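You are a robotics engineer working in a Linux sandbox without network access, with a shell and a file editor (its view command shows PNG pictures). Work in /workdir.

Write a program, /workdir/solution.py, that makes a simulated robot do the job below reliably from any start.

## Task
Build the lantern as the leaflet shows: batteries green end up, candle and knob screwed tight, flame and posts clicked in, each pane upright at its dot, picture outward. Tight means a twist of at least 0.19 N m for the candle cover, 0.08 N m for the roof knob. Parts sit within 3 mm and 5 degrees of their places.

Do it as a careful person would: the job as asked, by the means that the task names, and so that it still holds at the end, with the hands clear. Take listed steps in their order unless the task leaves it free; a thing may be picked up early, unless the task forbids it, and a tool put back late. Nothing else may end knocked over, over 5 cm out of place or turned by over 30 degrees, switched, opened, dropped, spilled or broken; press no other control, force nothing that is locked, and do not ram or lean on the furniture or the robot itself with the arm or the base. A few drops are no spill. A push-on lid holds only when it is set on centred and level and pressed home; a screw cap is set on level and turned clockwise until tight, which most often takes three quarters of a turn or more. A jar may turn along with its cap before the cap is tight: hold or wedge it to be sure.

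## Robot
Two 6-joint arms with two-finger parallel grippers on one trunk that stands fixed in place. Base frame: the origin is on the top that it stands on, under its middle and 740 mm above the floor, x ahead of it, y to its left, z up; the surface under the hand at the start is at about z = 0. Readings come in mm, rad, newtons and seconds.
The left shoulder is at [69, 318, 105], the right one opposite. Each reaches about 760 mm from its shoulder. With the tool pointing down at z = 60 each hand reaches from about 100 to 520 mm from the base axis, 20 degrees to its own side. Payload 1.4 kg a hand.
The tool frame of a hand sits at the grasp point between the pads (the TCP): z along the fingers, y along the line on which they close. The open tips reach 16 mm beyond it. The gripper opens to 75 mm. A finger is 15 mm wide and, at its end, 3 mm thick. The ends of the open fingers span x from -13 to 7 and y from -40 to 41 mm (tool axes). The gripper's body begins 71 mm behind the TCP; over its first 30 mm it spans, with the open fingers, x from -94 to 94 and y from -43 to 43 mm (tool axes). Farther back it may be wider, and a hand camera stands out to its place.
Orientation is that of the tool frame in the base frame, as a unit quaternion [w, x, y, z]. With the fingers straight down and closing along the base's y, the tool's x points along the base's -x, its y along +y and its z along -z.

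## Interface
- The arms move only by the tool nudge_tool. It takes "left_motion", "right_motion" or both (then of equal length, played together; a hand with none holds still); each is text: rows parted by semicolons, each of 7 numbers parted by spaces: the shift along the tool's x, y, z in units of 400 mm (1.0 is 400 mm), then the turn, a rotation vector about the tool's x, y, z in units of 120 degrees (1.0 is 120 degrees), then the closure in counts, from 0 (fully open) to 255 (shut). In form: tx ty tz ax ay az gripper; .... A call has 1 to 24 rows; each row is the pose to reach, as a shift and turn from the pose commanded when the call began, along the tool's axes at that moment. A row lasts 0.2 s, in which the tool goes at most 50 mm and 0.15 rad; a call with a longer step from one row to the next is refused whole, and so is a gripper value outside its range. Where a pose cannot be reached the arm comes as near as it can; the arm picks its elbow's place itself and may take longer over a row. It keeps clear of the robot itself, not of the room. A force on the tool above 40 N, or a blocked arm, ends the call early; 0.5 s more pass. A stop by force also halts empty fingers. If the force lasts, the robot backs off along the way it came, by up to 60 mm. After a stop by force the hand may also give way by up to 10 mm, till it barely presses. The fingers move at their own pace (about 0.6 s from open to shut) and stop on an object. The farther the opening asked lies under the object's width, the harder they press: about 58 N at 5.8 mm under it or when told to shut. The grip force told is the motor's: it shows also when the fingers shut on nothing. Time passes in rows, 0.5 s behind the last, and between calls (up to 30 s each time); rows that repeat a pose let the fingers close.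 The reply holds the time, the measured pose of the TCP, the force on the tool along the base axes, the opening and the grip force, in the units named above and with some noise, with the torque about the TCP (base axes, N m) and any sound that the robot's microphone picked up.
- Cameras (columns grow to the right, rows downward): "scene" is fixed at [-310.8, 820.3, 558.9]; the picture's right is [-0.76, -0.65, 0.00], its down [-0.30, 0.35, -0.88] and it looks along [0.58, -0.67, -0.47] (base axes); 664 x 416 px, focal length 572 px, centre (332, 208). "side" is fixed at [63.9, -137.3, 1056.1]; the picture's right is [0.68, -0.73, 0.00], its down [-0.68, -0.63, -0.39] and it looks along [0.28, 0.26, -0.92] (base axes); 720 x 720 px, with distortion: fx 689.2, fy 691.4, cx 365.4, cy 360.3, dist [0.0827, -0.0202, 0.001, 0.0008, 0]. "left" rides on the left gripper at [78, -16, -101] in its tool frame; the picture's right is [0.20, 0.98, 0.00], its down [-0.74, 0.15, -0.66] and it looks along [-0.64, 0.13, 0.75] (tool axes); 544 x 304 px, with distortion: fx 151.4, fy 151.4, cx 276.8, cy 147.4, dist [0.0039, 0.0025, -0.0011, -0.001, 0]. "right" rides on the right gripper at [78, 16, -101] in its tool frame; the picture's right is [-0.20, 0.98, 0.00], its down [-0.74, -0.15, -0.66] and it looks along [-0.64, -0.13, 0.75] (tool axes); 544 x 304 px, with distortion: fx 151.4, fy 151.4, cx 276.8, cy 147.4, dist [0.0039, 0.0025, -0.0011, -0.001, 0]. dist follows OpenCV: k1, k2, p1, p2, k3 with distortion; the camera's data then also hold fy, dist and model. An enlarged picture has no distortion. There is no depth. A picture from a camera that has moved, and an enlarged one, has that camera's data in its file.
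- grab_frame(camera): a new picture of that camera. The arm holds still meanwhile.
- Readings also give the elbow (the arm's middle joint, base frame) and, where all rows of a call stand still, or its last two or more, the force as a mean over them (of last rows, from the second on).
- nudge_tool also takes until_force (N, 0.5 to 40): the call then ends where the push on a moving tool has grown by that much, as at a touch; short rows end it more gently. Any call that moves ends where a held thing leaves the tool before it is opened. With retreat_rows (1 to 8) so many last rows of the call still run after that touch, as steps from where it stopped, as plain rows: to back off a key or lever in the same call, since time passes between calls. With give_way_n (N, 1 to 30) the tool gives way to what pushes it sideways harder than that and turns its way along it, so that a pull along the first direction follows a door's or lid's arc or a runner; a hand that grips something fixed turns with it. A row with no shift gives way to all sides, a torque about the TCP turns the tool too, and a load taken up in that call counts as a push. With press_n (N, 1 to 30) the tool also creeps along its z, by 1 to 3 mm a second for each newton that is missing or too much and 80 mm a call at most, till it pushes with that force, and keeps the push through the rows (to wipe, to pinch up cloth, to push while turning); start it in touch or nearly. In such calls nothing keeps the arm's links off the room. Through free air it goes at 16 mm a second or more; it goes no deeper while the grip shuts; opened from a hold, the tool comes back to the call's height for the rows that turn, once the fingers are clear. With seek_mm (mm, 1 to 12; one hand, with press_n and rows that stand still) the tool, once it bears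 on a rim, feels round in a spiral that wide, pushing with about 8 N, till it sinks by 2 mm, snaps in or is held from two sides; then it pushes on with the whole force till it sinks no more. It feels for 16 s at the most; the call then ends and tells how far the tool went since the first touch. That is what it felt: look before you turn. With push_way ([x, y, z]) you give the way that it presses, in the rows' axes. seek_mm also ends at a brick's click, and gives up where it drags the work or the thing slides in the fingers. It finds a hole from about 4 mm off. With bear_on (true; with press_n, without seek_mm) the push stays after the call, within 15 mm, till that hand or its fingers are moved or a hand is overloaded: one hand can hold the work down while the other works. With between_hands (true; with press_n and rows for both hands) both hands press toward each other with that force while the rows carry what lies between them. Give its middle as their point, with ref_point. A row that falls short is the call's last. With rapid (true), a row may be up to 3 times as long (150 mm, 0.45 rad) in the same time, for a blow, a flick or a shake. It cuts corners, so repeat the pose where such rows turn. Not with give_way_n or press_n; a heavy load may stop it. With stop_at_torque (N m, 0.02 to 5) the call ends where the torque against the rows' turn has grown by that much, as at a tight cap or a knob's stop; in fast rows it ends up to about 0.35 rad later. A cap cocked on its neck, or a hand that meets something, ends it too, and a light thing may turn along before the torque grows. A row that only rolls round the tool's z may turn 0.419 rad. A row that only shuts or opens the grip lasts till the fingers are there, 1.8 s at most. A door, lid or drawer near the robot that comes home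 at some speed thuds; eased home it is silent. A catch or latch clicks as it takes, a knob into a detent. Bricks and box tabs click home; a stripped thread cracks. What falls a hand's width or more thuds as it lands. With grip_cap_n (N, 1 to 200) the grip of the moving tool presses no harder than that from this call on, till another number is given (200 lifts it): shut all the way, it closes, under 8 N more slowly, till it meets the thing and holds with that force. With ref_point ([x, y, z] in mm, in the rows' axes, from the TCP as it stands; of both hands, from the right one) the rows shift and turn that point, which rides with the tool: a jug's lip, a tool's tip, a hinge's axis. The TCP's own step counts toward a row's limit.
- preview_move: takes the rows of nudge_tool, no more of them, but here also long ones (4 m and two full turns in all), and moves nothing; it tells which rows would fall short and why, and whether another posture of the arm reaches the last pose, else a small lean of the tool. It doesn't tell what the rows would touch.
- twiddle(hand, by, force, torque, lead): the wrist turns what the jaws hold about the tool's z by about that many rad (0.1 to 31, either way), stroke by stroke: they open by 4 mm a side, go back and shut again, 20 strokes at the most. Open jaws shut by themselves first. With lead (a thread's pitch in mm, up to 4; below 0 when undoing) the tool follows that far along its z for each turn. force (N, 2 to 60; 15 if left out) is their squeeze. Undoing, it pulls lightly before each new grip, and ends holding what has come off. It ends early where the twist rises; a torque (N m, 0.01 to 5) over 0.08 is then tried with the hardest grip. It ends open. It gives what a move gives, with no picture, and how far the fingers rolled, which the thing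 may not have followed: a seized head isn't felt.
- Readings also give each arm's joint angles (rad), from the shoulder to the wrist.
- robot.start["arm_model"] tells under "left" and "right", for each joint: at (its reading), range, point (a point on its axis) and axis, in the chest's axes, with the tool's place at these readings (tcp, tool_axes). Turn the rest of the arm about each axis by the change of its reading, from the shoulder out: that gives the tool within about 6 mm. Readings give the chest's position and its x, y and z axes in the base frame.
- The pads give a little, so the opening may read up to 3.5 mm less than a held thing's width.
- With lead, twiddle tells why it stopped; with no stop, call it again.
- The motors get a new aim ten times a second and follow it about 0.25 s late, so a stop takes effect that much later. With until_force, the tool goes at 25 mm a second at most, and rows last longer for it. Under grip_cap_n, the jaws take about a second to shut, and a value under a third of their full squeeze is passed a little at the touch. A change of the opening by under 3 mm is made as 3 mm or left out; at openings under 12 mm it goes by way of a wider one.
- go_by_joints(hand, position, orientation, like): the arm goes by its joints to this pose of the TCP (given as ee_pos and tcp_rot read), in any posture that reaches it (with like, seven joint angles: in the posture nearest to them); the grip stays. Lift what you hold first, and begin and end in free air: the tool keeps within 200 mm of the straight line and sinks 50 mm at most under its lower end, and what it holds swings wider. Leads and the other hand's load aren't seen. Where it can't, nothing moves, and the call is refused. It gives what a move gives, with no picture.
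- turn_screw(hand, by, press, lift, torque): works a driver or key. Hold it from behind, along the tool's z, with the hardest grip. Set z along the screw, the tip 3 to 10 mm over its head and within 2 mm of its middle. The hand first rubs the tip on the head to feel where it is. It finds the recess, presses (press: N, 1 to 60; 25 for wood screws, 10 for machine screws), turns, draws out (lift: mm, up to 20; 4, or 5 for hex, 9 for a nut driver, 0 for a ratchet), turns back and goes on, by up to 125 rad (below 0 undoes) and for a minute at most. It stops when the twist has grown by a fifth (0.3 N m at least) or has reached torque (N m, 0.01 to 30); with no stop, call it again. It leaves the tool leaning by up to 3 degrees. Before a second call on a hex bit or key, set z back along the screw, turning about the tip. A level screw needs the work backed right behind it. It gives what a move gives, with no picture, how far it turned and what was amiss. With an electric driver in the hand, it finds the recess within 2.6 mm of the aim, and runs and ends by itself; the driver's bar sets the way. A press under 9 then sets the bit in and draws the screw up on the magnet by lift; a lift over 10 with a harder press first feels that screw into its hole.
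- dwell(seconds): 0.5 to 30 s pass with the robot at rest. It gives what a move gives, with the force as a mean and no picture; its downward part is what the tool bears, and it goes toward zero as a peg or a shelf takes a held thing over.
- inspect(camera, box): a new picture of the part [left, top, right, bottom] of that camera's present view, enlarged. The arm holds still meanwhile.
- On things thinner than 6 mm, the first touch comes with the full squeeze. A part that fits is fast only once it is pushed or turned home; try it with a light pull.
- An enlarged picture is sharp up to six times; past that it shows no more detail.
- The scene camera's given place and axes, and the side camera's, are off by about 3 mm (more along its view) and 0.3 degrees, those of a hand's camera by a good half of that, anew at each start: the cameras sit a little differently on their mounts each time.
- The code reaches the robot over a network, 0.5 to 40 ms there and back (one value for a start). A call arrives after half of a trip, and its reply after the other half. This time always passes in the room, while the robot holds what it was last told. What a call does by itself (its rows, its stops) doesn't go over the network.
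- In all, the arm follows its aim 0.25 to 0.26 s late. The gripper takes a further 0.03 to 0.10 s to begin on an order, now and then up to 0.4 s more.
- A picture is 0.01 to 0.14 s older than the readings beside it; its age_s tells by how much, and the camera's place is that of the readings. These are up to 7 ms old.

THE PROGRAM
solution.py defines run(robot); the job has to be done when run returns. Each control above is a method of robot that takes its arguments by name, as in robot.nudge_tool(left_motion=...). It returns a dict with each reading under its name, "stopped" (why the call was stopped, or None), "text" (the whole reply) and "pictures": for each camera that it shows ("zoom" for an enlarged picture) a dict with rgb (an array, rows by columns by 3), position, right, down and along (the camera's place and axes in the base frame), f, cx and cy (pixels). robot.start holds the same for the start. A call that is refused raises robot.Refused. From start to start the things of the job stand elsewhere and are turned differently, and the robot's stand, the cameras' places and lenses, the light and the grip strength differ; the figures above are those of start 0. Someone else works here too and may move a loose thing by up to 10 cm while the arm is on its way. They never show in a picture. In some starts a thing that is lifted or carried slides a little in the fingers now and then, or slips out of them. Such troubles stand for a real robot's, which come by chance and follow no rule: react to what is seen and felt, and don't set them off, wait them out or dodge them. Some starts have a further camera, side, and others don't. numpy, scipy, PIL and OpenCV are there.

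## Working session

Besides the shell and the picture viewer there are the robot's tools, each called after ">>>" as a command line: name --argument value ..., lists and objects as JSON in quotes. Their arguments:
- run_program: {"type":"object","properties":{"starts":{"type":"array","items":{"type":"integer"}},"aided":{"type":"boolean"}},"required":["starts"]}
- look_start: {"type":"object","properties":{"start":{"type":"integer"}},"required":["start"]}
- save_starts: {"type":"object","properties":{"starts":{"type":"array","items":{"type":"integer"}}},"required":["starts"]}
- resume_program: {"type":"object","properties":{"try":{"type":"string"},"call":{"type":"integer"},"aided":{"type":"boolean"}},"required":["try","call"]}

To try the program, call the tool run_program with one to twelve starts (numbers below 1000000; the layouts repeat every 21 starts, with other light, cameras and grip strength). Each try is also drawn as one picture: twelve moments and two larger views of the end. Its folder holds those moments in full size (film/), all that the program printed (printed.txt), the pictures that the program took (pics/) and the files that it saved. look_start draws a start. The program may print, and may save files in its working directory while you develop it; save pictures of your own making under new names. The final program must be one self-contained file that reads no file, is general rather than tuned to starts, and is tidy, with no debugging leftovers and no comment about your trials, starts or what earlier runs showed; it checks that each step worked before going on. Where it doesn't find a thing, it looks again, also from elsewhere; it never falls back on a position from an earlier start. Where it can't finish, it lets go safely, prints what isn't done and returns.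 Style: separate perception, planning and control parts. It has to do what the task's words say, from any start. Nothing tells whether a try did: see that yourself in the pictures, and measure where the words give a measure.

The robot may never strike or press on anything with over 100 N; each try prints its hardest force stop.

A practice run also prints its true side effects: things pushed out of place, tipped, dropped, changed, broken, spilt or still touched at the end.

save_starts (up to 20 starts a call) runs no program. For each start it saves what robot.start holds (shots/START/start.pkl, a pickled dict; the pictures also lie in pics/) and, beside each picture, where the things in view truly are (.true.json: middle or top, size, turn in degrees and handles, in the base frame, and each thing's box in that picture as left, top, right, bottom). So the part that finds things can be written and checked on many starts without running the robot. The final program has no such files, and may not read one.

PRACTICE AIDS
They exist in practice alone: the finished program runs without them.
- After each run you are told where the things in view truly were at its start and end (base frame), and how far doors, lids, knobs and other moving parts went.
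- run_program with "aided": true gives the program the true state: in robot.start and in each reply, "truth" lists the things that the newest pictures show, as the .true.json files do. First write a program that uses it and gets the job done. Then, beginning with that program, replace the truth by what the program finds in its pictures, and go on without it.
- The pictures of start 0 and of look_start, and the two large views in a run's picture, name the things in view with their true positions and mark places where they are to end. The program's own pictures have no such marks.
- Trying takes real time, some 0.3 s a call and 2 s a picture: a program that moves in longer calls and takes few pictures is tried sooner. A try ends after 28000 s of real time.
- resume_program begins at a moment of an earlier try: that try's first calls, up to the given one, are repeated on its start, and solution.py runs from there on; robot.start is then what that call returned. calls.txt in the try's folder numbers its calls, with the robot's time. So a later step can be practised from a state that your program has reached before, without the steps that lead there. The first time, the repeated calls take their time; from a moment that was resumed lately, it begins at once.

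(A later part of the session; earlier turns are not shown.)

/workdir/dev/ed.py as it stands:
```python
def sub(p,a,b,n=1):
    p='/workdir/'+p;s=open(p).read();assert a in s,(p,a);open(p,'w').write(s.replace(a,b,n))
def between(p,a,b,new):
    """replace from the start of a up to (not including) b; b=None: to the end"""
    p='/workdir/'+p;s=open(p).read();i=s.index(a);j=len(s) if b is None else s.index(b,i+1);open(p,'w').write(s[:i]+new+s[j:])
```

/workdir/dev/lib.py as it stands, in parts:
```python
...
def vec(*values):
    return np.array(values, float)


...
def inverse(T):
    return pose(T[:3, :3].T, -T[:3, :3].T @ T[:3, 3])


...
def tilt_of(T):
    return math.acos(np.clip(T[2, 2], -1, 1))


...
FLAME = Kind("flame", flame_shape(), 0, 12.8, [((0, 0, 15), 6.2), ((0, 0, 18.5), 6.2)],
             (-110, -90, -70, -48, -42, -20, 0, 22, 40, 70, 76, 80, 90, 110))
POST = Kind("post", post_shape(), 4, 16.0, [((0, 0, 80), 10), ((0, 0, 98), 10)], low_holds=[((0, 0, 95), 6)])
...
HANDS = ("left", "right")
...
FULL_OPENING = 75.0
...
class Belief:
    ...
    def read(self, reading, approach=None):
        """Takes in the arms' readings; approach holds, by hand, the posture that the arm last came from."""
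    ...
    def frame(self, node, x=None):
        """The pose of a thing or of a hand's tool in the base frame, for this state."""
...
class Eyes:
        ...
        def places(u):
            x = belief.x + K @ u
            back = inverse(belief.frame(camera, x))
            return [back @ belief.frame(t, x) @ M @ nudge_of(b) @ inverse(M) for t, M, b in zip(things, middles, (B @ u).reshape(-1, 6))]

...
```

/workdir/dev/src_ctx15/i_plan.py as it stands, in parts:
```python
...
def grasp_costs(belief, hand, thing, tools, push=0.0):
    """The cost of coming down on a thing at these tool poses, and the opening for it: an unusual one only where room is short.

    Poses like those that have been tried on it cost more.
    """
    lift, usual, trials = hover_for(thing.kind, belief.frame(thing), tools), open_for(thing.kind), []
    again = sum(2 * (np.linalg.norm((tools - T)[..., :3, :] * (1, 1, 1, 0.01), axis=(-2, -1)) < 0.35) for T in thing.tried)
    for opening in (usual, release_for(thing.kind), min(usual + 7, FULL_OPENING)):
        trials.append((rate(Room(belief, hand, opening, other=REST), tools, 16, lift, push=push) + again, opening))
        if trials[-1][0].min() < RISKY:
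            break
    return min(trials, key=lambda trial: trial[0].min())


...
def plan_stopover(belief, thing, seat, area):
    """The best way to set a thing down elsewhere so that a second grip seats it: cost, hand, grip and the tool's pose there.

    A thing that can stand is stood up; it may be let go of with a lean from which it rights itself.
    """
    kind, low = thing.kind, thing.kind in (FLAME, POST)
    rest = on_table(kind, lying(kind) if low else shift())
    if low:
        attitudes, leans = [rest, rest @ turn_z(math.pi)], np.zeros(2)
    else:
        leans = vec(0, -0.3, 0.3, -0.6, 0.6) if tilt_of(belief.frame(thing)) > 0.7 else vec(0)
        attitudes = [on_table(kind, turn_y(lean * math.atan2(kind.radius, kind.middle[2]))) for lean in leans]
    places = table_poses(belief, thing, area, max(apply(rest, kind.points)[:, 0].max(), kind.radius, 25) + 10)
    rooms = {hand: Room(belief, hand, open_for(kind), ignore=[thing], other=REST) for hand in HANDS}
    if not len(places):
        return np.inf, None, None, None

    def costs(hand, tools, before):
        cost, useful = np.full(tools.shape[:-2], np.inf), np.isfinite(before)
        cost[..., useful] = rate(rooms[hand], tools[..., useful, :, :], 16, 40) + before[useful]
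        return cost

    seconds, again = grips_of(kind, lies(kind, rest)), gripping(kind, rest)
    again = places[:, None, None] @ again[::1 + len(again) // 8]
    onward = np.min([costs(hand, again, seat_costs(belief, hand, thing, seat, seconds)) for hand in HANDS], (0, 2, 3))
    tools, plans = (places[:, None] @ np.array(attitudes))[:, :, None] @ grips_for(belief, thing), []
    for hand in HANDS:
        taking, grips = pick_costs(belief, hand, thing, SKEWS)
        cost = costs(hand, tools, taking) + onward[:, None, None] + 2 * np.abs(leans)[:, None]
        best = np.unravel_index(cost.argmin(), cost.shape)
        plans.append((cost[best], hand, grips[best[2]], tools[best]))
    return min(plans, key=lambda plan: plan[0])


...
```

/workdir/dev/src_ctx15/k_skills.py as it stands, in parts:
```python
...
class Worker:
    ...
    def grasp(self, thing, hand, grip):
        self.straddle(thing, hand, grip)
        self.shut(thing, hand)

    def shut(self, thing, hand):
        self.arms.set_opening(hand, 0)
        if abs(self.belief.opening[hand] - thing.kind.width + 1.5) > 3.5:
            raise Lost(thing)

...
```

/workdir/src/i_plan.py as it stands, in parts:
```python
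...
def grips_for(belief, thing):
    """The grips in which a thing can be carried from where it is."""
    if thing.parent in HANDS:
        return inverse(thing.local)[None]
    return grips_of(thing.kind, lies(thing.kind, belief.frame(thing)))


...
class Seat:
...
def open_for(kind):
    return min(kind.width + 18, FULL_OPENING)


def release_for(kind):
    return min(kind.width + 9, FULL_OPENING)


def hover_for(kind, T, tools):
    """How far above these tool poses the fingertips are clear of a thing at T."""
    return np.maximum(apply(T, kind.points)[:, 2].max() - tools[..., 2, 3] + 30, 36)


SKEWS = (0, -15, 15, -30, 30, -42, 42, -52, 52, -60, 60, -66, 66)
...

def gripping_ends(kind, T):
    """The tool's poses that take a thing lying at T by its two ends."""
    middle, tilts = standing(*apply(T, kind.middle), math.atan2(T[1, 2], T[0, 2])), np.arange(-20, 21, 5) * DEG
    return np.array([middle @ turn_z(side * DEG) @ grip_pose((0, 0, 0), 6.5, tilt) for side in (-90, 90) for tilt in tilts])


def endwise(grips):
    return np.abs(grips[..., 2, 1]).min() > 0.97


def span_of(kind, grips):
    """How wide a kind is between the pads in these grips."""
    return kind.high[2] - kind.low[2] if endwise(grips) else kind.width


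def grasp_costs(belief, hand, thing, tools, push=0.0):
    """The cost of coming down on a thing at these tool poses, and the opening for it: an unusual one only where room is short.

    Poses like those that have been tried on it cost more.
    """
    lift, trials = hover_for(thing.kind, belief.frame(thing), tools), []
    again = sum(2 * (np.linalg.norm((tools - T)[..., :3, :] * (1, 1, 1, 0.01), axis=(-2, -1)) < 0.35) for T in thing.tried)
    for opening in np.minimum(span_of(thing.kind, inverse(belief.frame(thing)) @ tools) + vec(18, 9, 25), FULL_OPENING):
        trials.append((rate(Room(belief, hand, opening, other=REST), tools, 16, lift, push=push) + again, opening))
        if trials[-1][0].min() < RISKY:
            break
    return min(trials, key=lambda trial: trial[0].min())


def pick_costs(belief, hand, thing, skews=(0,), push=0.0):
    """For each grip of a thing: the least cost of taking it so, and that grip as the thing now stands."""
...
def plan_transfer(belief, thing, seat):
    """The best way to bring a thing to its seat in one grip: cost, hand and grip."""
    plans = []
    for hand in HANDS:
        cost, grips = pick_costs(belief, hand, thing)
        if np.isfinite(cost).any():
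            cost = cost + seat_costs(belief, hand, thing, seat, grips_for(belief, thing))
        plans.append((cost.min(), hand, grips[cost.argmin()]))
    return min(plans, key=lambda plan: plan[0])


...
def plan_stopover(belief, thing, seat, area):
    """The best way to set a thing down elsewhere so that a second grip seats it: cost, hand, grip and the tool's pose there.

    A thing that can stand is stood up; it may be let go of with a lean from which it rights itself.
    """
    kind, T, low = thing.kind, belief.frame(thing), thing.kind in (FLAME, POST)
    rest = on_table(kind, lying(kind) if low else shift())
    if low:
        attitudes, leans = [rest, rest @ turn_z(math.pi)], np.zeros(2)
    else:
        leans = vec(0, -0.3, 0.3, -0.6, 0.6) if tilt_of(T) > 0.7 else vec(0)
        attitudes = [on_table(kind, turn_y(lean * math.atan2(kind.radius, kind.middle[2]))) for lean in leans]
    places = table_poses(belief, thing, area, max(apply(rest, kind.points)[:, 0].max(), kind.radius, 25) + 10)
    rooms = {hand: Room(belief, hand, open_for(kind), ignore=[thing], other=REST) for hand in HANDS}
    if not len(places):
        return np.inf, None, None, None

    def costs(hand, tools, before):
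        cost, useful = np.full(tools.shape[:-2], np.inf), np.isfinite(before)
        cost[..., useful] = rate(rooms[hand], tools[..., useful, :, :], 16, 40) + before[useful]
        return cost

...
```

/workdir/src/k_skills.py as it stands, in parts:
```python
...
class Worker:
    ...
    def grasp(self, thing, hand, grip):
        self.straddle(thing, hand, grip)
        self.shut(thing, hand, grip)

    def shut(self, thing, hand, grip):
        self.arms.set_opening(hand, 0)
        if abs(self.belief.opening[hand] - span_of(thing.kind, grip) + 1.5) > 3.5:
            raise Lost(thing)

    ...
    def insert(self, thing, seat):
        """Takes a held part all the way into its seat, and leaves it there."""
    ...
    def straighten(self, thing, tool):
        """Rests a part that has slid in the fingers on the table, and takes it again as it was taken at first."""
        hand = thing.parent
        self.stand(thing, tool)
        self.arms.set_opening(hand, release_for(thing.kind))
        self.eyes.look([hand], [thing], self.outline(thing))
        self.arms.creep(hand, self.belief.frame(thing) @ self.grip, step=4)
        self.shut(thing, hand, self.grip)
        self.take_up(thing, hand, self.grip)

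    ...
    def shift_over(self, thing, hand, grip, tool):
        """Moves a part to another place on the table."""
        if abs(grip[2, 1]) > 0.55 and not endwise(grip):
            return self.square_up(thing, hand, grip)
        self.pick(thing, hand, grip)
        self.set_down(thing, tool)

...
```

```bash
cd /workdir && for s in 176 197 218 239; do echo "== $s"; awk '/plan flame/{f=1} f{print} /DONE flame/{if(f)exit}' runs/065_start$s/log.txt | grep -v "^ v0\|hunch\|sight" | cut -c1-170 | head -40; done
```

```text
== 176
     plan flame [('shift_over', 22.8)] ['right' '86']
  c372 t306.6 nudge_tool left rows14  pos [258.9, 299.9, 326.4] F [-1.6, -1.3, -1.2] M [0.0, -0.06, 0.04] w 75.0 0.0  
  c373 t309.2 nudge_tool right rows10  pos [149.1, -331.9, 55.9] F [1.4, 0.6, 1.1] M [0.02, 0.06, -0.07] w 38.2 0.0  
  v0374_129 right f915 flame:1.00 n [14] chi 0.8
  c375 t310.0 nudge_tool right rows1  pos [144.4, -327.8, 46.1] F [0.9, -0.9, 0.3] M [0.0, 0.03, 0.01] w 38.2 0.0  
  v0376_130 right f905 flame:1.00 n [13] chi 0.6
  c377 t311.0 nudge_tool right rows2  pos [141.6, -324.0, 28.3] F [0.0, -0.8, 1.3] M [0.01, 0.01, 0.03] w 38.2 0.1  
  v0378_131 right f824 flame:1.00 n [11] chi 0.1
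  c379 t312.2 nudge_tool right rows3  pos [143.4, -323.4, 18.1] F [-1.9, 0.4, -0.3] M [0.01, 0.07, -0.01] w 38.2 0.0  
  v0380_132 right f778 flame:1.00 n [16] chi 0.0
     miss [-0.4  1.1  0.3]
  c381 t313.2 nudge_tool right rows1  pos [143.8, -322.9, 17.9] F [-0.1, -0.3, 1.0] M [0.02, 0.01, 0.05] w 25.4 7.1  
  c382 t314.1 nudge_tool right rows1  pos [143.7, -323.0, 18.0] F [-0.7, -0.2, -0.2] M [0.01, 0.0, 0.01] w 25.2 56.6  
  c383 t314.9 nudge_tool right rows1  pos [143.7, -323.0, 18.0] F [0.3, -0.5, 0.6] M [-0.01, -0.01, -0.01] w 25.2 56.8  
  c384 t315.8 nudge_tool right rows1  pos [143.7, -323.0, 18.0] F [-0.8, -1.0, 0.4] M [-0.04, 0.02, 0.01] w 33.2 0.0  
  c385 t317.4 nudge_tool right rows5  pos [149.8, -330.3, 51.5] F [-0.7, 1.4, -0.6] M [0.01, -0.02, -0.01] w 33.2 0.0  
  v0386_133 right f793 flame:1.00 n [13] chi 3.0
     plan flame [('shift_over', 24.1)] ['right' '85']
  c387 t319.8 nudge_tool right rows1  pos [145.5, -329.7, 54.2] F [0.4, -0.9, -0.2] M [0.01, -0.02, -0.01] w 38.2 0.1  
  v0388_134 right f886 flame:1.00 n [9] chi 0.5
  c389 t320.6 nudge_tool right rows1  pos [141.3, -325.8, 46.4] F [2.4, -2.0, 1.8] M [0.0, 0.03, 0.08] w 38.2 0.0  
  v0390_135 right f867  n [5] chi 0.0
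  c391 t321.7 nudge_tool right rows2  pos [139.2, -322.6, 29.3] F [-0.6, -0.7, 1.6] M [-0.02, 0.0, 0.03] w 38.2 0.0  
  c392 t322.8 nudge_tool right rows3  pos [138.2, -321.1, 18.7] F [-0.2, -0.7, 1.0] M [0.0, 0.02, 0.02] w 38.2 0.0  
  v0393_136 right f743  n [3] chi 0.0
     miss [ 0.6  0.2 -0.1]
  c394 t323.8 nudge_tool right rows1  pos [138.5, -321.5, 18.5] F [0.0, -0.4, 0.5] M [-0.01, 0.01, 0.01] w 24.1 0.0  
  c395 t324.7 nudge_tool right rows1  pos [138.5, -321.5, 18.6] F [-1.4, -0.8, 0.2] M [-0.02, 0.0, -0.01] w 19.1 0.1  
  c396 t325.7 nudge_tool right rows1  pos [138.7, -321.6, 18.4] F [-0.1, -0.1, 1.2] M [0.01, 0.04, -0.01] w 14.3 0.1  
  c397 t326.6 nudge_tool right rows1  pos [138.7, -321.7, 18.7] F [0.7, -0.6, -0.2] M [-0.03, -0.02, 0.02] w 22.3 0.1  
  c398 t328.2 nudge_tool right rows5  pos [146.1, -329.9, 54.3] F [2.4, 0.8, 0.3] M [0.03, -0.09, -0.04] w 22.3 0.1  
  v0399_137 right f778  n [2] chi 2.0
     TROUBLE flame Lost('the flame is not where it was expected')
check:2436 < square_up:2766 < shift_over:2771 < advance:3120 < complete:3047
=== CP 399 t328 real381 cpu39 trouble
  c400 t331.2 nudge_tool right rows12  pos [149.2, -328.9, 145.4] F [-1.1, -0.9, -1.5] M [0.05, -0.03, 0.04] w 22.3 0.0  
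  c401 t332.0 nudge_tool left rows1  pos [259.0, 299.9, 326.1] F [-0.4, 1.1, -0.4] M [0.0, 0.0, -0.02] w 75.0 0.0  
  c402 t334.0 nudge_tool right rows7  pos [258.9, -315.9, 135.9] F [-1.6, 3.5, -3.4] M [-0.08, 0.04, -0.04] w 22.3 0.0  
     bearings  ['top frame', 'roof'] [94.75 59.11] [116  23] 2.1
  c412 t335.4 nudge_tool left rows1  pos [259.0, 299.9, 326.1] F [-0.1, 0.5, -0.2] M [-0.01, 0.02, -0.06] w 75.0 0.1  
== 197
     plan flame [('shift_over', 22.9)] ['right' '86']
  c330 t264.4 nudge_tool left rows10  pos [260.3, 299.7, 325.4] F [0.2, -2.5, 1.4] M [0.03, -0.05, 0.09] w 74.9 0.0  
  c331 t268.4 nudge_tool right rows17  pos [148.5, -331.7, 55.2] F [1.3, -0.6, 0.6] M [0.01, 0.02, 0.04] w 37.4 0.0  
  v0332_111 right f906 flame:1.00 n [12] chi 0.2
  c333 t269.2 nudge_tool right rows1  pos [145.2, -327.6, 45.4] F [-0.6, -1.3, 1.1] M [-0.03, 0.01, 0.03] w 37.4 0.1  
  v0334_112 right f896 flame:1.00 n [12] chi 0.0
  c335 t270.1 nudge_tool right rows2  pos [141.9, -323.4, 29.1] F [0.6, 0.3, 1.9] M [0.03, 0.05, -0.02] w 37.4 0.1  
  v0336_113 right f832 flame:1.00 n [10] chi 0.8
  c337 t271.3 nudge_tool right rows3  pos [143.4, -323.8, 18.7] F [0.2, 0.1, 1.4] M [-0.02, 0.03, 0.0] w 37.4 0.0  
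  v0338_114 right f778 flame:1.00 n [13] chi 0.1
     miss [-0.7  0.5 -0.4]
  c339 t272.3 nudge_tool right rows1  pos [143.7, -323.8, 18.4] F [0.7, 0.3, -0.5] M [-0.02, 0.0, -0.01] w 24.5 0.1  
  c340 t273.0 nudge_tool right rows1  pos [143.1, -323.2, 18.1] F [0.9, 0.5, -0.9] M [-0.03, -0.03, -0.01] w 19.4 0.0  
  c341 t273.7 nudge_tool right rows1  pos [143.1, -323.2, 18.1] F [-0.1, 0.5, 1.4] M [0.03, -0.01, 0.03] w 14.4 0.1  
  c342 t274.6 nudge_tool right rows1  pos [143.1, -323.2, 18.1] F [1.2, 0.6, 0.3] M [-0.04, -0.05, 0.01] w 22.3 0.0  
  c343 t276.3 nudge_tool right rows5  pos [149.4, -330.7, 52.4] F [-0.6, 1.2, 0.9] M [0.02, 0.02, -0.02] w 22.3 0.1  
     jolted jolt flame 0.15384615384615385 1.0 1.9050861879202519 11.809683135630907
  v0344_115 right f800 flame:1.00 n [13] chi 4.8
     plan flame [('shift_over', 20.2)] ['right' '78']
  c345 t278.6 nudge_tool right rows1  pos [144.0, -322.7, 53.8] F [0.8, 0.2, 0.2] M [-0.04, -0.02, 0.0] w 30.6 0.0  
  v0346_116 right f750 flame:1.00 n [13] chi 0.1
  c347 t279.4 nudge_tool right rows1  pos [139.8, -318.6, 45.1] F [0.9, -1.7, 1.1] M [-0.05, 0.02, 0.01] w 30.6 0.1  
  v0348_117 right f723 flame:1.00 n [12] chi 0.7
  c349 t280.4 nudge_tool right rows2  pos [138.6, -315.1, 31.5] F [-1.6, -0.3, 0.4] M [0.0, 0.02, 0.0] w 30.6 0.1  right hand out of reach, approached as far as the arm c
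  v0350_118 right f676 flame:1.00 n [15] chi 0.1
  c351 t281.1 go_by_joints right rows1  pos [138.4, -315.3, 31.5] F [-0.6, -0.7, 0.9] M [0.02, 0.0, -0.01] w 30.6 0.0  
  c352 t282.4 nudge_tool right rows4  pos [138.2, -313.3, 18.9] F [0.3, -0.6, 0.7] M [0.03, 0.01, -0.02] w 30.6 0.0  
  v0353_119 right f629 flame:0.96 n [24] chi 0.5
     miss [-0.3  0.8 -0.6]
  c354 t283.4 nudge_tool right rows1  pos [138.5, -313.8, 18.6] F [-0.2, -0.1, 0.6] M [0.01, 0.03, 0.01] w 11.5 57.7  
  c355 t284.9 nudge_tool right rows5  pos [146.9, -320.9, 57.8] F [-1.8, 1.5, -1.8] M [-0.02, -0.06, 0.03] w 11.5 57.9  
  v0356_120 right f611 flame:0.88 n [34] chi 3.3
  c357 t287.1 nudge_tool right rows8  pos [156.3, -419.9, 48.4] F [-0.5, 1.2, 1.8] M [0.06, 0.01, -0.06] w 11.5 57.8  
  v0358_121 right f620 flame:0.97 n [38] chi 0.0
  c359 t288.1 nudge_tool right rows2  pos [156.3, -419.2, 25.8] F [0.1, -0.9, 1.8] M [0.04, 0.06, -0.01] w 11.5 58.3  
  c360 t289.6 nudge_tool right rows5  pos [156.8, -420.7, 18.1] F [1.0, -0.6, 4.0] M [-0.02, -0.02, 0.01] w 11.5 57.5  
  c361 t290.3 nudge_tool right rows1  pos [156.6, -420.9, 18.1] F [-0.5, 0.6, 1.9] M [-0.05, -0.01, -0.01] w 11.5 58.2  
  c362 t291.2 nudge_tool right rows1  pos [156.6, -421.2, 18.0] F [0.5, 0.4, 1.1] M [0.06, 0.04, -0.06] w 21.2 0.0  
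  c363 t292.8 nudge_tool right rows5  pos [156.9, -419.5, 53.0] F [-0.7, 0.9, -0.7] M [0.0, -0.02, 0.02] w 21.2 0.1  
  v0364_122 right f763 flame:0.96 n [48] chi 0.4
== 218
     plan flame [('shift_over', 22.8)] ['right' '86']
  c336 t271.4 nudge_tool left rows10  pos [259.1, 299.1, 326.4] F [-0.1, 1.9, 3.0] M [-0.07, 0.07, 0.0] w 75.0 0.1  
  c337 t275.9 nudge_tool right rows20  pos [150.2, -333.4, 55.4] F [2.8, 0.9, 1.2] M [-0.03, -0.01, -0.03] w 37.8 0.1  
  v0338_115 right f906 flame:1.00 n [16] chi 0.1
  c339 t276.8 nudge_tool right rows1  pos [146.8, -328.6, 44.6] F [3.1, -0.7, 0.9] M [0.01, 0.01, -0.07] w 37.8 0.1  
  v0340_116 right f877 flame:1.00 n [15] chi 0.1
  c341 t277.8 nudge_tool right rows2  pos [142.1, -323.5, 28.0] F [2.4, 0.2, 1.5] M [0.06, 0.05, -0.09] w 37.8 0.1  
  v0342_117 right f808 flame:1.00 n [12] chi 0.2
  c343 t279.0 nudge_tool right rows3  pos [142.7, -322.6, 19.6] F [0.5, 1.5, 1.7] M [0.03, 0.08, -0.07] w 37.8 0.1  
  v0344_118 right f763 flame:1.00 n [15] chi 0.0
     miss [ 0.9  0.8 -0.8]
  c345 t280.7 nudge_tool right rows1  pos [141.6, -322.2, 19.3] F [-0.1, 1.3, 0.3] M [0.03, 0.01, 0.0] w 25.2 0.1  
  c346 t281.7 nudge_tool right rows1  pos [141.7, -322.2, 19.3] F [0.0, 0.3, 0.7] M [0.03, 0.02, 0.01] w 19.3 0.1  
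  c347 t282.4 nudge_tool right rows1  pos [141.7, -322.2, 19.3] F [0.2, 0.3, 0.3] M [-0.03, 0.01, -0.04] w 14.3 0.0  
  c348 t283.3 nudge_tool right rows1  pos [141.7, -322.2, 19.3] F [-0.3, -0.8, 0.3] M [0.01, -0.03, 0.01] w 22.4 0.1  
  c349 t284.9 nudge_tool right rows5  pos [147.5, -328.4, 54.6] F [0.5, 0.2, -1.0] M [0.0, -0.03, 0.01] w 22.4 0.2  
     jolted jolt flame 0.38461538461538464 0.9545454545454546 4.758183126241843 19.37320775377633
  v0350_119 right f800 flame:0.95 n [13] chi 6.5
     plan flame [('pick', 6.6), ('slide', 7.1), ('shift_over', 13.6)] ['right' '76']
  c351 t291.6 nudge_tool right rows2  pos [148.1, -331.3, 54.2] F [-0.5, 1.1, -1.1] M [-0.04, -0.05, 0.02] w 31.4 0.0  
  v0352_120 right f717 flame:0.96 n [23] chi 0.1
  c353 t292.4 nudge_tool right rows1  pos [144.9, -328.9, 44.1] F [0.9, -0.7, 1.1] M [0.02, 0.07, 0.05] w 31.4 0.1  
  v0354_121 right f681 flame:1.00 n [13] chi 0.3
  c355 t293.4 nudge_tool right rows2  pos [141.3, -323.4, 29.7] F [0.6, -2.4, 1.6] M [0.02, 0.08, 0.06] w 31.4 0.0  
  v0356_122 right f644 flame:1.00 n [11] chi 0.3
  c357 t294.6 nudge_tool right rows3  pos [143.3, -323.8, 18.2] F [0.8, -0.3, 1.8] M [0.01, 0.05, -0.02] w 31.4 0.2  
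  v0358_123 right f593 flame:0.95 n [20] chi 0.4
     miss [-0.8  0.6  0.2]
  c359 t295.5 nudge_tool right rows1  pos [142.7, -322.8, 17.7] F [0.1, -0.4, -0.9] M [0.0, 0.03, 0.05] w 11.2 57.9  
  c360 t297.3 nudge_tool right rows6  pos [150.9, -332.6, 57.5] F [-3.3, 1.0, -1.8] M [-0.01, -0.05, 0.02] w 11.2 57.7  
  v0361_124 right f593 flame:0.94 n [34] chi 0.1
  c362 t301.9 nudge_tool right rows20  pos [231.4, -153.5, 124.9] F [-0.1, -1.1, -1.0] M [-0.02, 0.06, 0.03] w 11.2 57.5  
  v0363_125 right f423 flame:0.88 candle cover:1.00 n [34, 26, 0] chi 0.5
  c364 t305.5 nudge_tool left rows14  pos [313.0, -76.3, 194.4] F [-0.6, 0.0, 0.2] M [0.13, 0.01, 0.08] w 75.0 0.0  
  v0365_126 left f524 flame:0.86 candle cover:0.96 base:1.00 n [36, 75, 35] chi 1.4
  c366 t306.5 nudge_tool right rows2  pos [233.4, -150.3, 116.3] F [-1.6, 1.2, 0.9] M [-0.03, 0.02, -0.02] w 11.2 57.7  
  v0367_127 right f491 flame:0.71 candle cover:0.96 n [28, 27, 0] chi 0.1
  v0368_128 left f566 flame:0.69 candle cover:0.88 base:1.00 n [36, 73, 34] chi 4.2
     aim [2.04 5.  ]
  c369 t307.9 nudge_tool right rows2  pos [233.7, -151.5, 113.5] F [-0.1, 0.4, 1.5] M [-0.02, 0.02, 0.02] w 11.2 58.0  
== 239
     plan flame [('shift_over', 64.3)] ['right' '86']
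  c225 t163.6 nudge_tool left rows10  pos [259.9, 298.3, 325.6] F [1.2, 1.3, -3.6] M [0.01, -0.08, -0.04] w 74.9 0.1  
  c226 t168.2 nudge_tool right rows20  pos [150.2, -330.5, 56.5] F [0.5, 0.1, 0.3] M [0.03, 0.0, -0.01] w 37.4 0.0  
  v0227_060 right f905 flame:1.00 n [16] chi 0.7
  c228 t169.2 nudge_tool right rows2  pos [144.7, -325.9, 45.2] F [0.5, -1.0, 0.8] M [0.01, 0.03, 0.03] w 37.4 0.0  
  v0229_061 right f915 flame:1.00 n [13] chi 0.2
  c230 t170.2 nudge_tool right rows2  pos [141.2, -321.8, 28.9] F [-0.8, -0.9, 0.8] M [0.07, 0.04, 0.02] w 37.4 0.1  
  v0231_062 right f833 flame:1.00 n [13] chi 0.1
  c232 t171.3 nudge_tool right rows3  pos [140.2, -320.3, 17.8] F [1.4, -0.4, -0.4] M [-0.02, -0.01, -0.02] w 37.4 0.1  
  v0233_063 right f792 flame:1.00 n [16] chi 0.1
     miss [0.4 0.2 0.4]
  c234 t172.3 nudge_tool right rows1  pos [139.7, -319.9, 17.4] F [-0.1, 0.3, 1.5] M [-0.05, 0.02, -0.04] w 31.0 46.3  
  c235 t173.0 nudge_tool right rows1  pos [139.9, -319.8, 17.6] F [0.2, -0.5, 0.8] M [-0.05, -0.01, 0.03] w 31.0 57.9  
  c236 t173.7 nudge_tool right rows1  pos [139.9, -319.8, 17.6] F [0.4, 0.2, 1.2] M [-0.04, -0.02, 0.01] w 31.0 57.9  
  c237 t174.8 nudge_tool right rows1  pos [139.9, -319.8, 17.6] F [0.2, -0.3, 0.1] M [0.01, 0.0, -0.01] w 38.9 0.0  
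  c238 t176.4 nudge_tool right rows5  pos [145.8, -327.5, 53.3] F [-0.6, 1.6, -0.1] M [0.03, 0.01, -0.03] w 38.9 0.0  
  v0239_064 right f816 flame:1.00 n [15] chi 0.9
     plan flame [('shift_over', 50.6)] ['right' '86']
  c240 t178.1 nudge_tool right rows1  pos [146.3, -325.8, 55.1] F [2.0, -1.8, 0.8] M [0.02, 0.0, 0.02] w 38.9 0.1  
  v0241_065 right f905 flame:1.00 n [15] chi 0.0
  c242 t178.8 nudge_tool right rows1  pos [141.7, -321.1, 45.4] F [0.9, -0.5, 0.8] M [0.02, -0.02, 0.02] w 38.9 0.0  
  v0243_066 right f916 flame:1.00 n [13] chi 0.3
  c244 t179.6 nudge_tool right rows2  pos [140.8, -320.0, 42.1] F [-0.5, 0.5, 1.3] M [-0.01, 0.04, 0.02] w 38.9 0.1  right hand out of reach, approached as far as the arm
     TROUBLE flame Trouble('the right hand was stopped: out of reach')
hover:2375 < straddle:2522 < square_up:2761 < shift_over:2771 < advance:3120 < complete:3047
=== CP 244 t180 real211 cpu32 trouble
  c246 t180.3 nudge_tool right rows17  pos [140.8, -320.0, 42.2] F [0.4, -0.8, 0.7] M [0.03, 0.01, 0.06] w 38.9 0.1  right hand out of reach, approached as far as the arm
     plan flame [('shift_over', 57.0)] ['right' '84']
  c248 t182.2 nudge_tool right rows2  pos [145.6, -326.4, 51.3] F [-1.1, 3.5, -1.4] M [-0.04, 0.04, 0.0] w 38.9 0.1  
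  v0249_067 right f906 flame:1.00 n [17] chi 0.1
  c250 t182.9 nudge_tool right rows1  pos [141.8, -322.6, 44.4] F [0.4, -0.2, 0.4] M [-0.01, 0.05, 0.04] w 38.9 0.1  
  v0251_068 right f906 flame:1.00 n [15] chi 0.1
  c252 t183.9 nudge_tool right rows2  pos [138.6, -318.2, 27.9] F [0.6, -1.7, -0.6] M [-0.04, -0.01, 0.06] w 38.9 0.1  
  v0253_069 right f841 flame:1.00 n [15] chi 0.0
  c254 t185.1 nudge_tool right rows3  pos [139.5, -317.6, 18.7] F [-0.1, 0.3, 0.1] M [-0.01, 0.06, 0.01] w 38.9 0.0  
  v0255_070 right f800 flame:1.00 n [18] chi 0.0
     miss [ 0.   0.7 -0.7]
  c256 t186.0 nudge_tool right rows1  pos [139.6, -317.4, 18.5] F [-0.9, -2.0, 3.1] M [-0.02, 0.0, 0.05] w 30.6 45.9  
  c257 t186.7 nudge_tool right rows1  pos [139.9, -317.3, 18.6] F [-0.4, -1.7, 0.2] M [0.0, -0.02, -0.01] w 30.2 57.0  
  c258 t187.4 nudge_tool right rows1  pos [139.9, -317.3, 18.6] F [0.1, 0.1, 0.0] M [-0.03, -0.01, -0.01] w 30.2 57.5  
```

```bash
cd /workdir && cp -r src dev/src_ctx16 && python - <<'EOF'
import sys; sys.path.insert(0,'dev')
from ed import sub, between
p='src/i_plan.py'
s=open(p).read()
a=s.index('def gripping_ends'); b=s.index('def grasp_costs')
s=s[:a]+s[b:]
s=s.replace("lift, trials = hover_for(thing.kind, belief.frame(thing), tools), []","lift, usual, trials = hover_for(thing.kind, belief.frame(thing), tools), open_for(thing.kind), []")
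s=s.replace("for opening in np.minimum(span_of(thing.kind, inverse(belief.frame(thing)) @ tools) + vec(18, 9, 25), FULL_OPENING):","for opening in (usual, release_for(thing.kind), min(usual + 7, FULL_OPENING)):")
s=s.replace("kind, T, low = thing.kind, belief.frame(thing), thing.kind in (FLAME, POST)","kind, low = thing.kind, thing.kind in (FLAME, POST)")
s=s.replace("leans = vec(0, -0.3, 0.3, -0.6, 0.6) if tilt_of(T) > 0.7 else vec(0)","leans = vec(0, -0.3, 0.3, -0.6, 0.6) if tilt_of(belief.frame(thing)) > 0.7 else vec(0)")
a=s.index("    plans = []\n    for hand in HANDS:\n        offers"); b=s.index("    return min(plans, key=lambda plan: plan[0])", a)
s=s[:a]+"""    tools, plans = (places[:, None] @ np.array(attitudes))[:, :, None] @ grips_for(belief, thing), []
    for hand in HANDS:
        taking, grips = pick_costs(belief, hand, thing, SKEWS)
        cost = costs(hand, tools, taking) + onward[:, None, None] + 2 * np.abs(leans)[:, None]
        best = np.unravel_index(cost.argmin(), cost.shape)
        plans.append((cost[best], hand, grips[best[2]], tools[best]))
"""+s[b:]
open(p,'w').write(s)
p='src/k_skills.py'
s=open(p).read()
s=s.replace("self.shut(thing, hand, grip)","self.shut(thing, hand)").replace("self.shut(thing, hand, self.grip)","self.shut(thing, hand)")
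s=s.replace("def shut(self, thing, hand, grip):","def shut(self, thing, hand):").replace("span_of(thing.kind, grip) + 1.5","thing.kind.width + 1.5")
s=s.replace(" > 0.55 and not endwise(grip):"," > 0.55:")
open(p,'w').write(s)
EOF
diff dev/src_ctx15/i_plan.py src/i_plan.py; diff dev/src_ctx15/k_skills.py src/k_skills.py; cat dev/final.py; cat dev/whole.py
```

```text
106a107
> DICE = np.random.default_rng(0)
130d130
<     rng = np.random.default_rng(0)
135,136c135,136
<         drawn = [nodes[k] + spread * rng.standard_normal(6) for k in rng.integers(len(nodes), size=50 if spread else 0)]
<         drawn += [q + 0.4 * spread * rng.standard_normal(6) for q in ends for _ in range(12 if spread else 0)]
---
>         drawn = [nodes[k] + spread * DICE.standard_normal(6) for k in DICE.integers(len(nodes), size=50 if spread else 0)]
>         drawn += [q + 0.4 * spread * DICE.standard_normal(6) for q in ends for _ in range(12 if spread else 0)]
235,236c235,236
< def viewpoint(eyes, hand, points, wish, room, screens=((), ()), ignore=(), margin=30.0):
<     """A posture with a free way to it from which a hand's camera sees the points; wish(offsets of the eye) gives each place's cost.
---
> def way_to_see(eyes, hand, points, wish, room, screens=((), ()), ignore=(), margin=30.0):
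>     """A route to a posture from which a hand's camera sees the points, or None; wish(offsets of the eye) gives each place's cost.
263c263
<         elif route(room, now, free[0], 15.0) is None:
---
>         elif (way := route(room, now, free[0], 15.0)) is None:
266c266
<             return free[0]
---
>             return way
28,29c28,31
<         """Looks at a thing, which has to be about where it is believed to be."""
<         if self.eyes.look(cameras, [thing], self.outline(thing)).get(thing, may_hide) < Eyes.ENOUGH:
---
>         """Looks at a thing, which has to be about where it is believed to be; a pane in the lantern may show by its posts alone."""
>         posts = [t for t in self.belief.family(root_of(thing)) if t.kind is POST and thing.kind in PANES.values()]
>         shares = self.eyes.look(cameras, [thing] + posts, self.outline(thing))
>         if shares.get(thing, max(shares.values(), default=may_hide)) < Eyes.ENOUGH:
42,44c44,46
<         goal = viewpoint(self.eyes, mate, [point], wish, room, belief.balls(hand), things, 32.0)
<         if goal is not None:
<             self.arms.go(mate, goal)
---
>         way = way_to_see(self.eyes, mate, [point], wish, room, belief.balls(hand), things, 32.0)
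>         if way is not None:
>             self.arms.go(mate, way[-1], known=way)
75c77
<         return aside < 2 and abs(height) < 1.5 and tilt_of(self.belief.frame(seat.occupant)) < 3.5 * DEG
---
>         return aside < 2 and -3 < height < 1.5 and tilt_of(self.belief.frame(seat.occupant)) < 3.5 * DEG
162c164
<         self.arms.set_opening(hand, release_for(thing.kind))
---
>         self.arms.set_opening(hand, max(release_for(thing.kind), self.belief.opening[hand] + 8))
193,194c195,198
<         """Looks how a thing has slid in the fingers."""
<         for much in (1.0, 2.0):
---
>         """Looks with both hands' cameras how a thing has slid in the fingers."""
>         hand = thing.parent
>         self.watch(hand, self.outline(thing)[-1], [thing], np.zeros((0, 6)))
>         for much, least in ((0.2, Eyes.GOOD), (1.0, Eyes.ENOUGH), (2.0, Eyes.ENOUGH)):
196c200
<             if self.eyes.look([thing.parent], [thing], self.outline(thing), 25).get(thing, 0) >= Eyes.ENOUGH:
---
>             if self.eyes.look([OTHER[hand], hand], [thing], self.outline(thing), 25).get(thing, 0) >= least:
"""builds the self-contained solution from src"""
import glob,re,ast,sys
text=''.join(open(f).read() for f in sorted(glob.glob('/workdir/src/*.py')))
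lines=[l for l in text.split('\n') if not re.match(r'\s*trace\("',l)]
text='\n'.join(lines)
text=re.sub(r'\n{4,}','\n\n\n',text)
text=re.sub(r'([^\n])\n\n(# ={20})',r'\1\n\n\n\2',text).replace('import Rotation\n\n\n#','import Rotation\n\n#')
text=re.sub(r'(# ={20,}\n)\n(def |class )',r'\1\n\n\2',text)
tree=ast.parse(text)
out=sys.argv[1] if len(sys.argv)>1 else '/workdir/dev/final_solution.py'
open(out,'w').write(text.rstrip('\n')+'\n')
# unused names
names=[n for n in ast.walk(tree)]
loads={}
for n in names:
    if isinstance(n,ast.Name) and isinstance(n.ctx,ast.Load): loads[n.id]=loads.get(n.id,0)+1
    if isinstance(n,ast.Attribute) and isinstance(n.ctx,ast.Load): loads[n.attr]=loads.get(n.attr,0)+1
for n in names:
    if isinstance(n,(ast.FunctionDef,ast.ClassDef)) and n.name not in loads and not n.name.startswith('__') and n.name!='run': print('unused def',n.name,n.lineno)
    if isinstance(n,ast.Attribute) and isinstance(n.ctx,ast.Store) and n.attr not in loads: print('unused attr',n.attr,n.lineno)
    if isinstance(n,(ast.Import,ast.ImportFrom)):
        for a in n.names:
            if (a.asname or a.name) not in loads: print('unused import',a.name)
for n in tree.body:
    if isinstance(n,ast.Assign):
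        for t in ast.walk(n):
            if isinstance(t,ast.Name) and isinstance(t.ctx,ast.Store) and t.id not in loads: print('unused global',t.id,t.lineno)
top={n.name for n in tree.body if isinstance(n,(ast.FunctionDef,ast.ClassDef))}
for f in names:
    if isinstance(f,ast.FunctionDef):
        st={t.id for t in ast.walk(f) if isinstance(t,ast.Name) and isinstance(t.ctx,ast.Store)}|{a.arg for a in f.args.args}
        ld={t.id for t in ast.walk(f) if isinstance(t,ast.Name) and isinstance(t.ctx,ast.Load)}
        for v in st-ld-{'_','self'}: print('unused local',v,'in',f.name,f.lineno)
        for v in st&top: print('shadows',v,'in',f.name,f.lineno)
print(len(text.split('\n')),'lines; longest',max(map(len,text.split('\n'))),'; over 140:',sum(len(l)>140 for l in text.split('\n')))
assert 'trace(' not in text.replace('_trace(','')
import sys,traceback,time;sys.path.insert(0,'/workdir/dev')
import lib,harness
from harness import log
_complete=lib.Job.complete
def complete(self,seat):
    _complete(self,seat);log(f'=== t{harness.Wrap.sim:.0f} c{harness.Wrap.calls} real{time.time()-harness.T0:.0f} cpu{time.process_time():.0f} {self.doing}')
lib.Job.complete=complete
_mend=lib.Job.mend
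def mend(self,trouble,seat):
    log(''.join(traceback.format_tb(trouble.__traceback__)).count('\n')*'' + ' < '.join(f'{f.name}:{f.lineno}' for f in traceback.extract_tb(trouble.__traceback__)[::-1]))
    try: harness.checkpoint((self.belief,seat),'trouble')
    except Exception as e: log('no checkpoint',e)
    _mend(self,trouble,seat)
lib.Job.mend=mend
def run(robot):
    robot=harness.Wrap(robot)
    try: lib.run(robot)
    except Exception:
        log(traceback.format_exc());raise
    log(f'=== END t{harness.Wrap.sim:.0f} c{harness.Wrap.calls} real{time.time()-harness.T0:.0f} cpu{time.process_time():.0f}')
```

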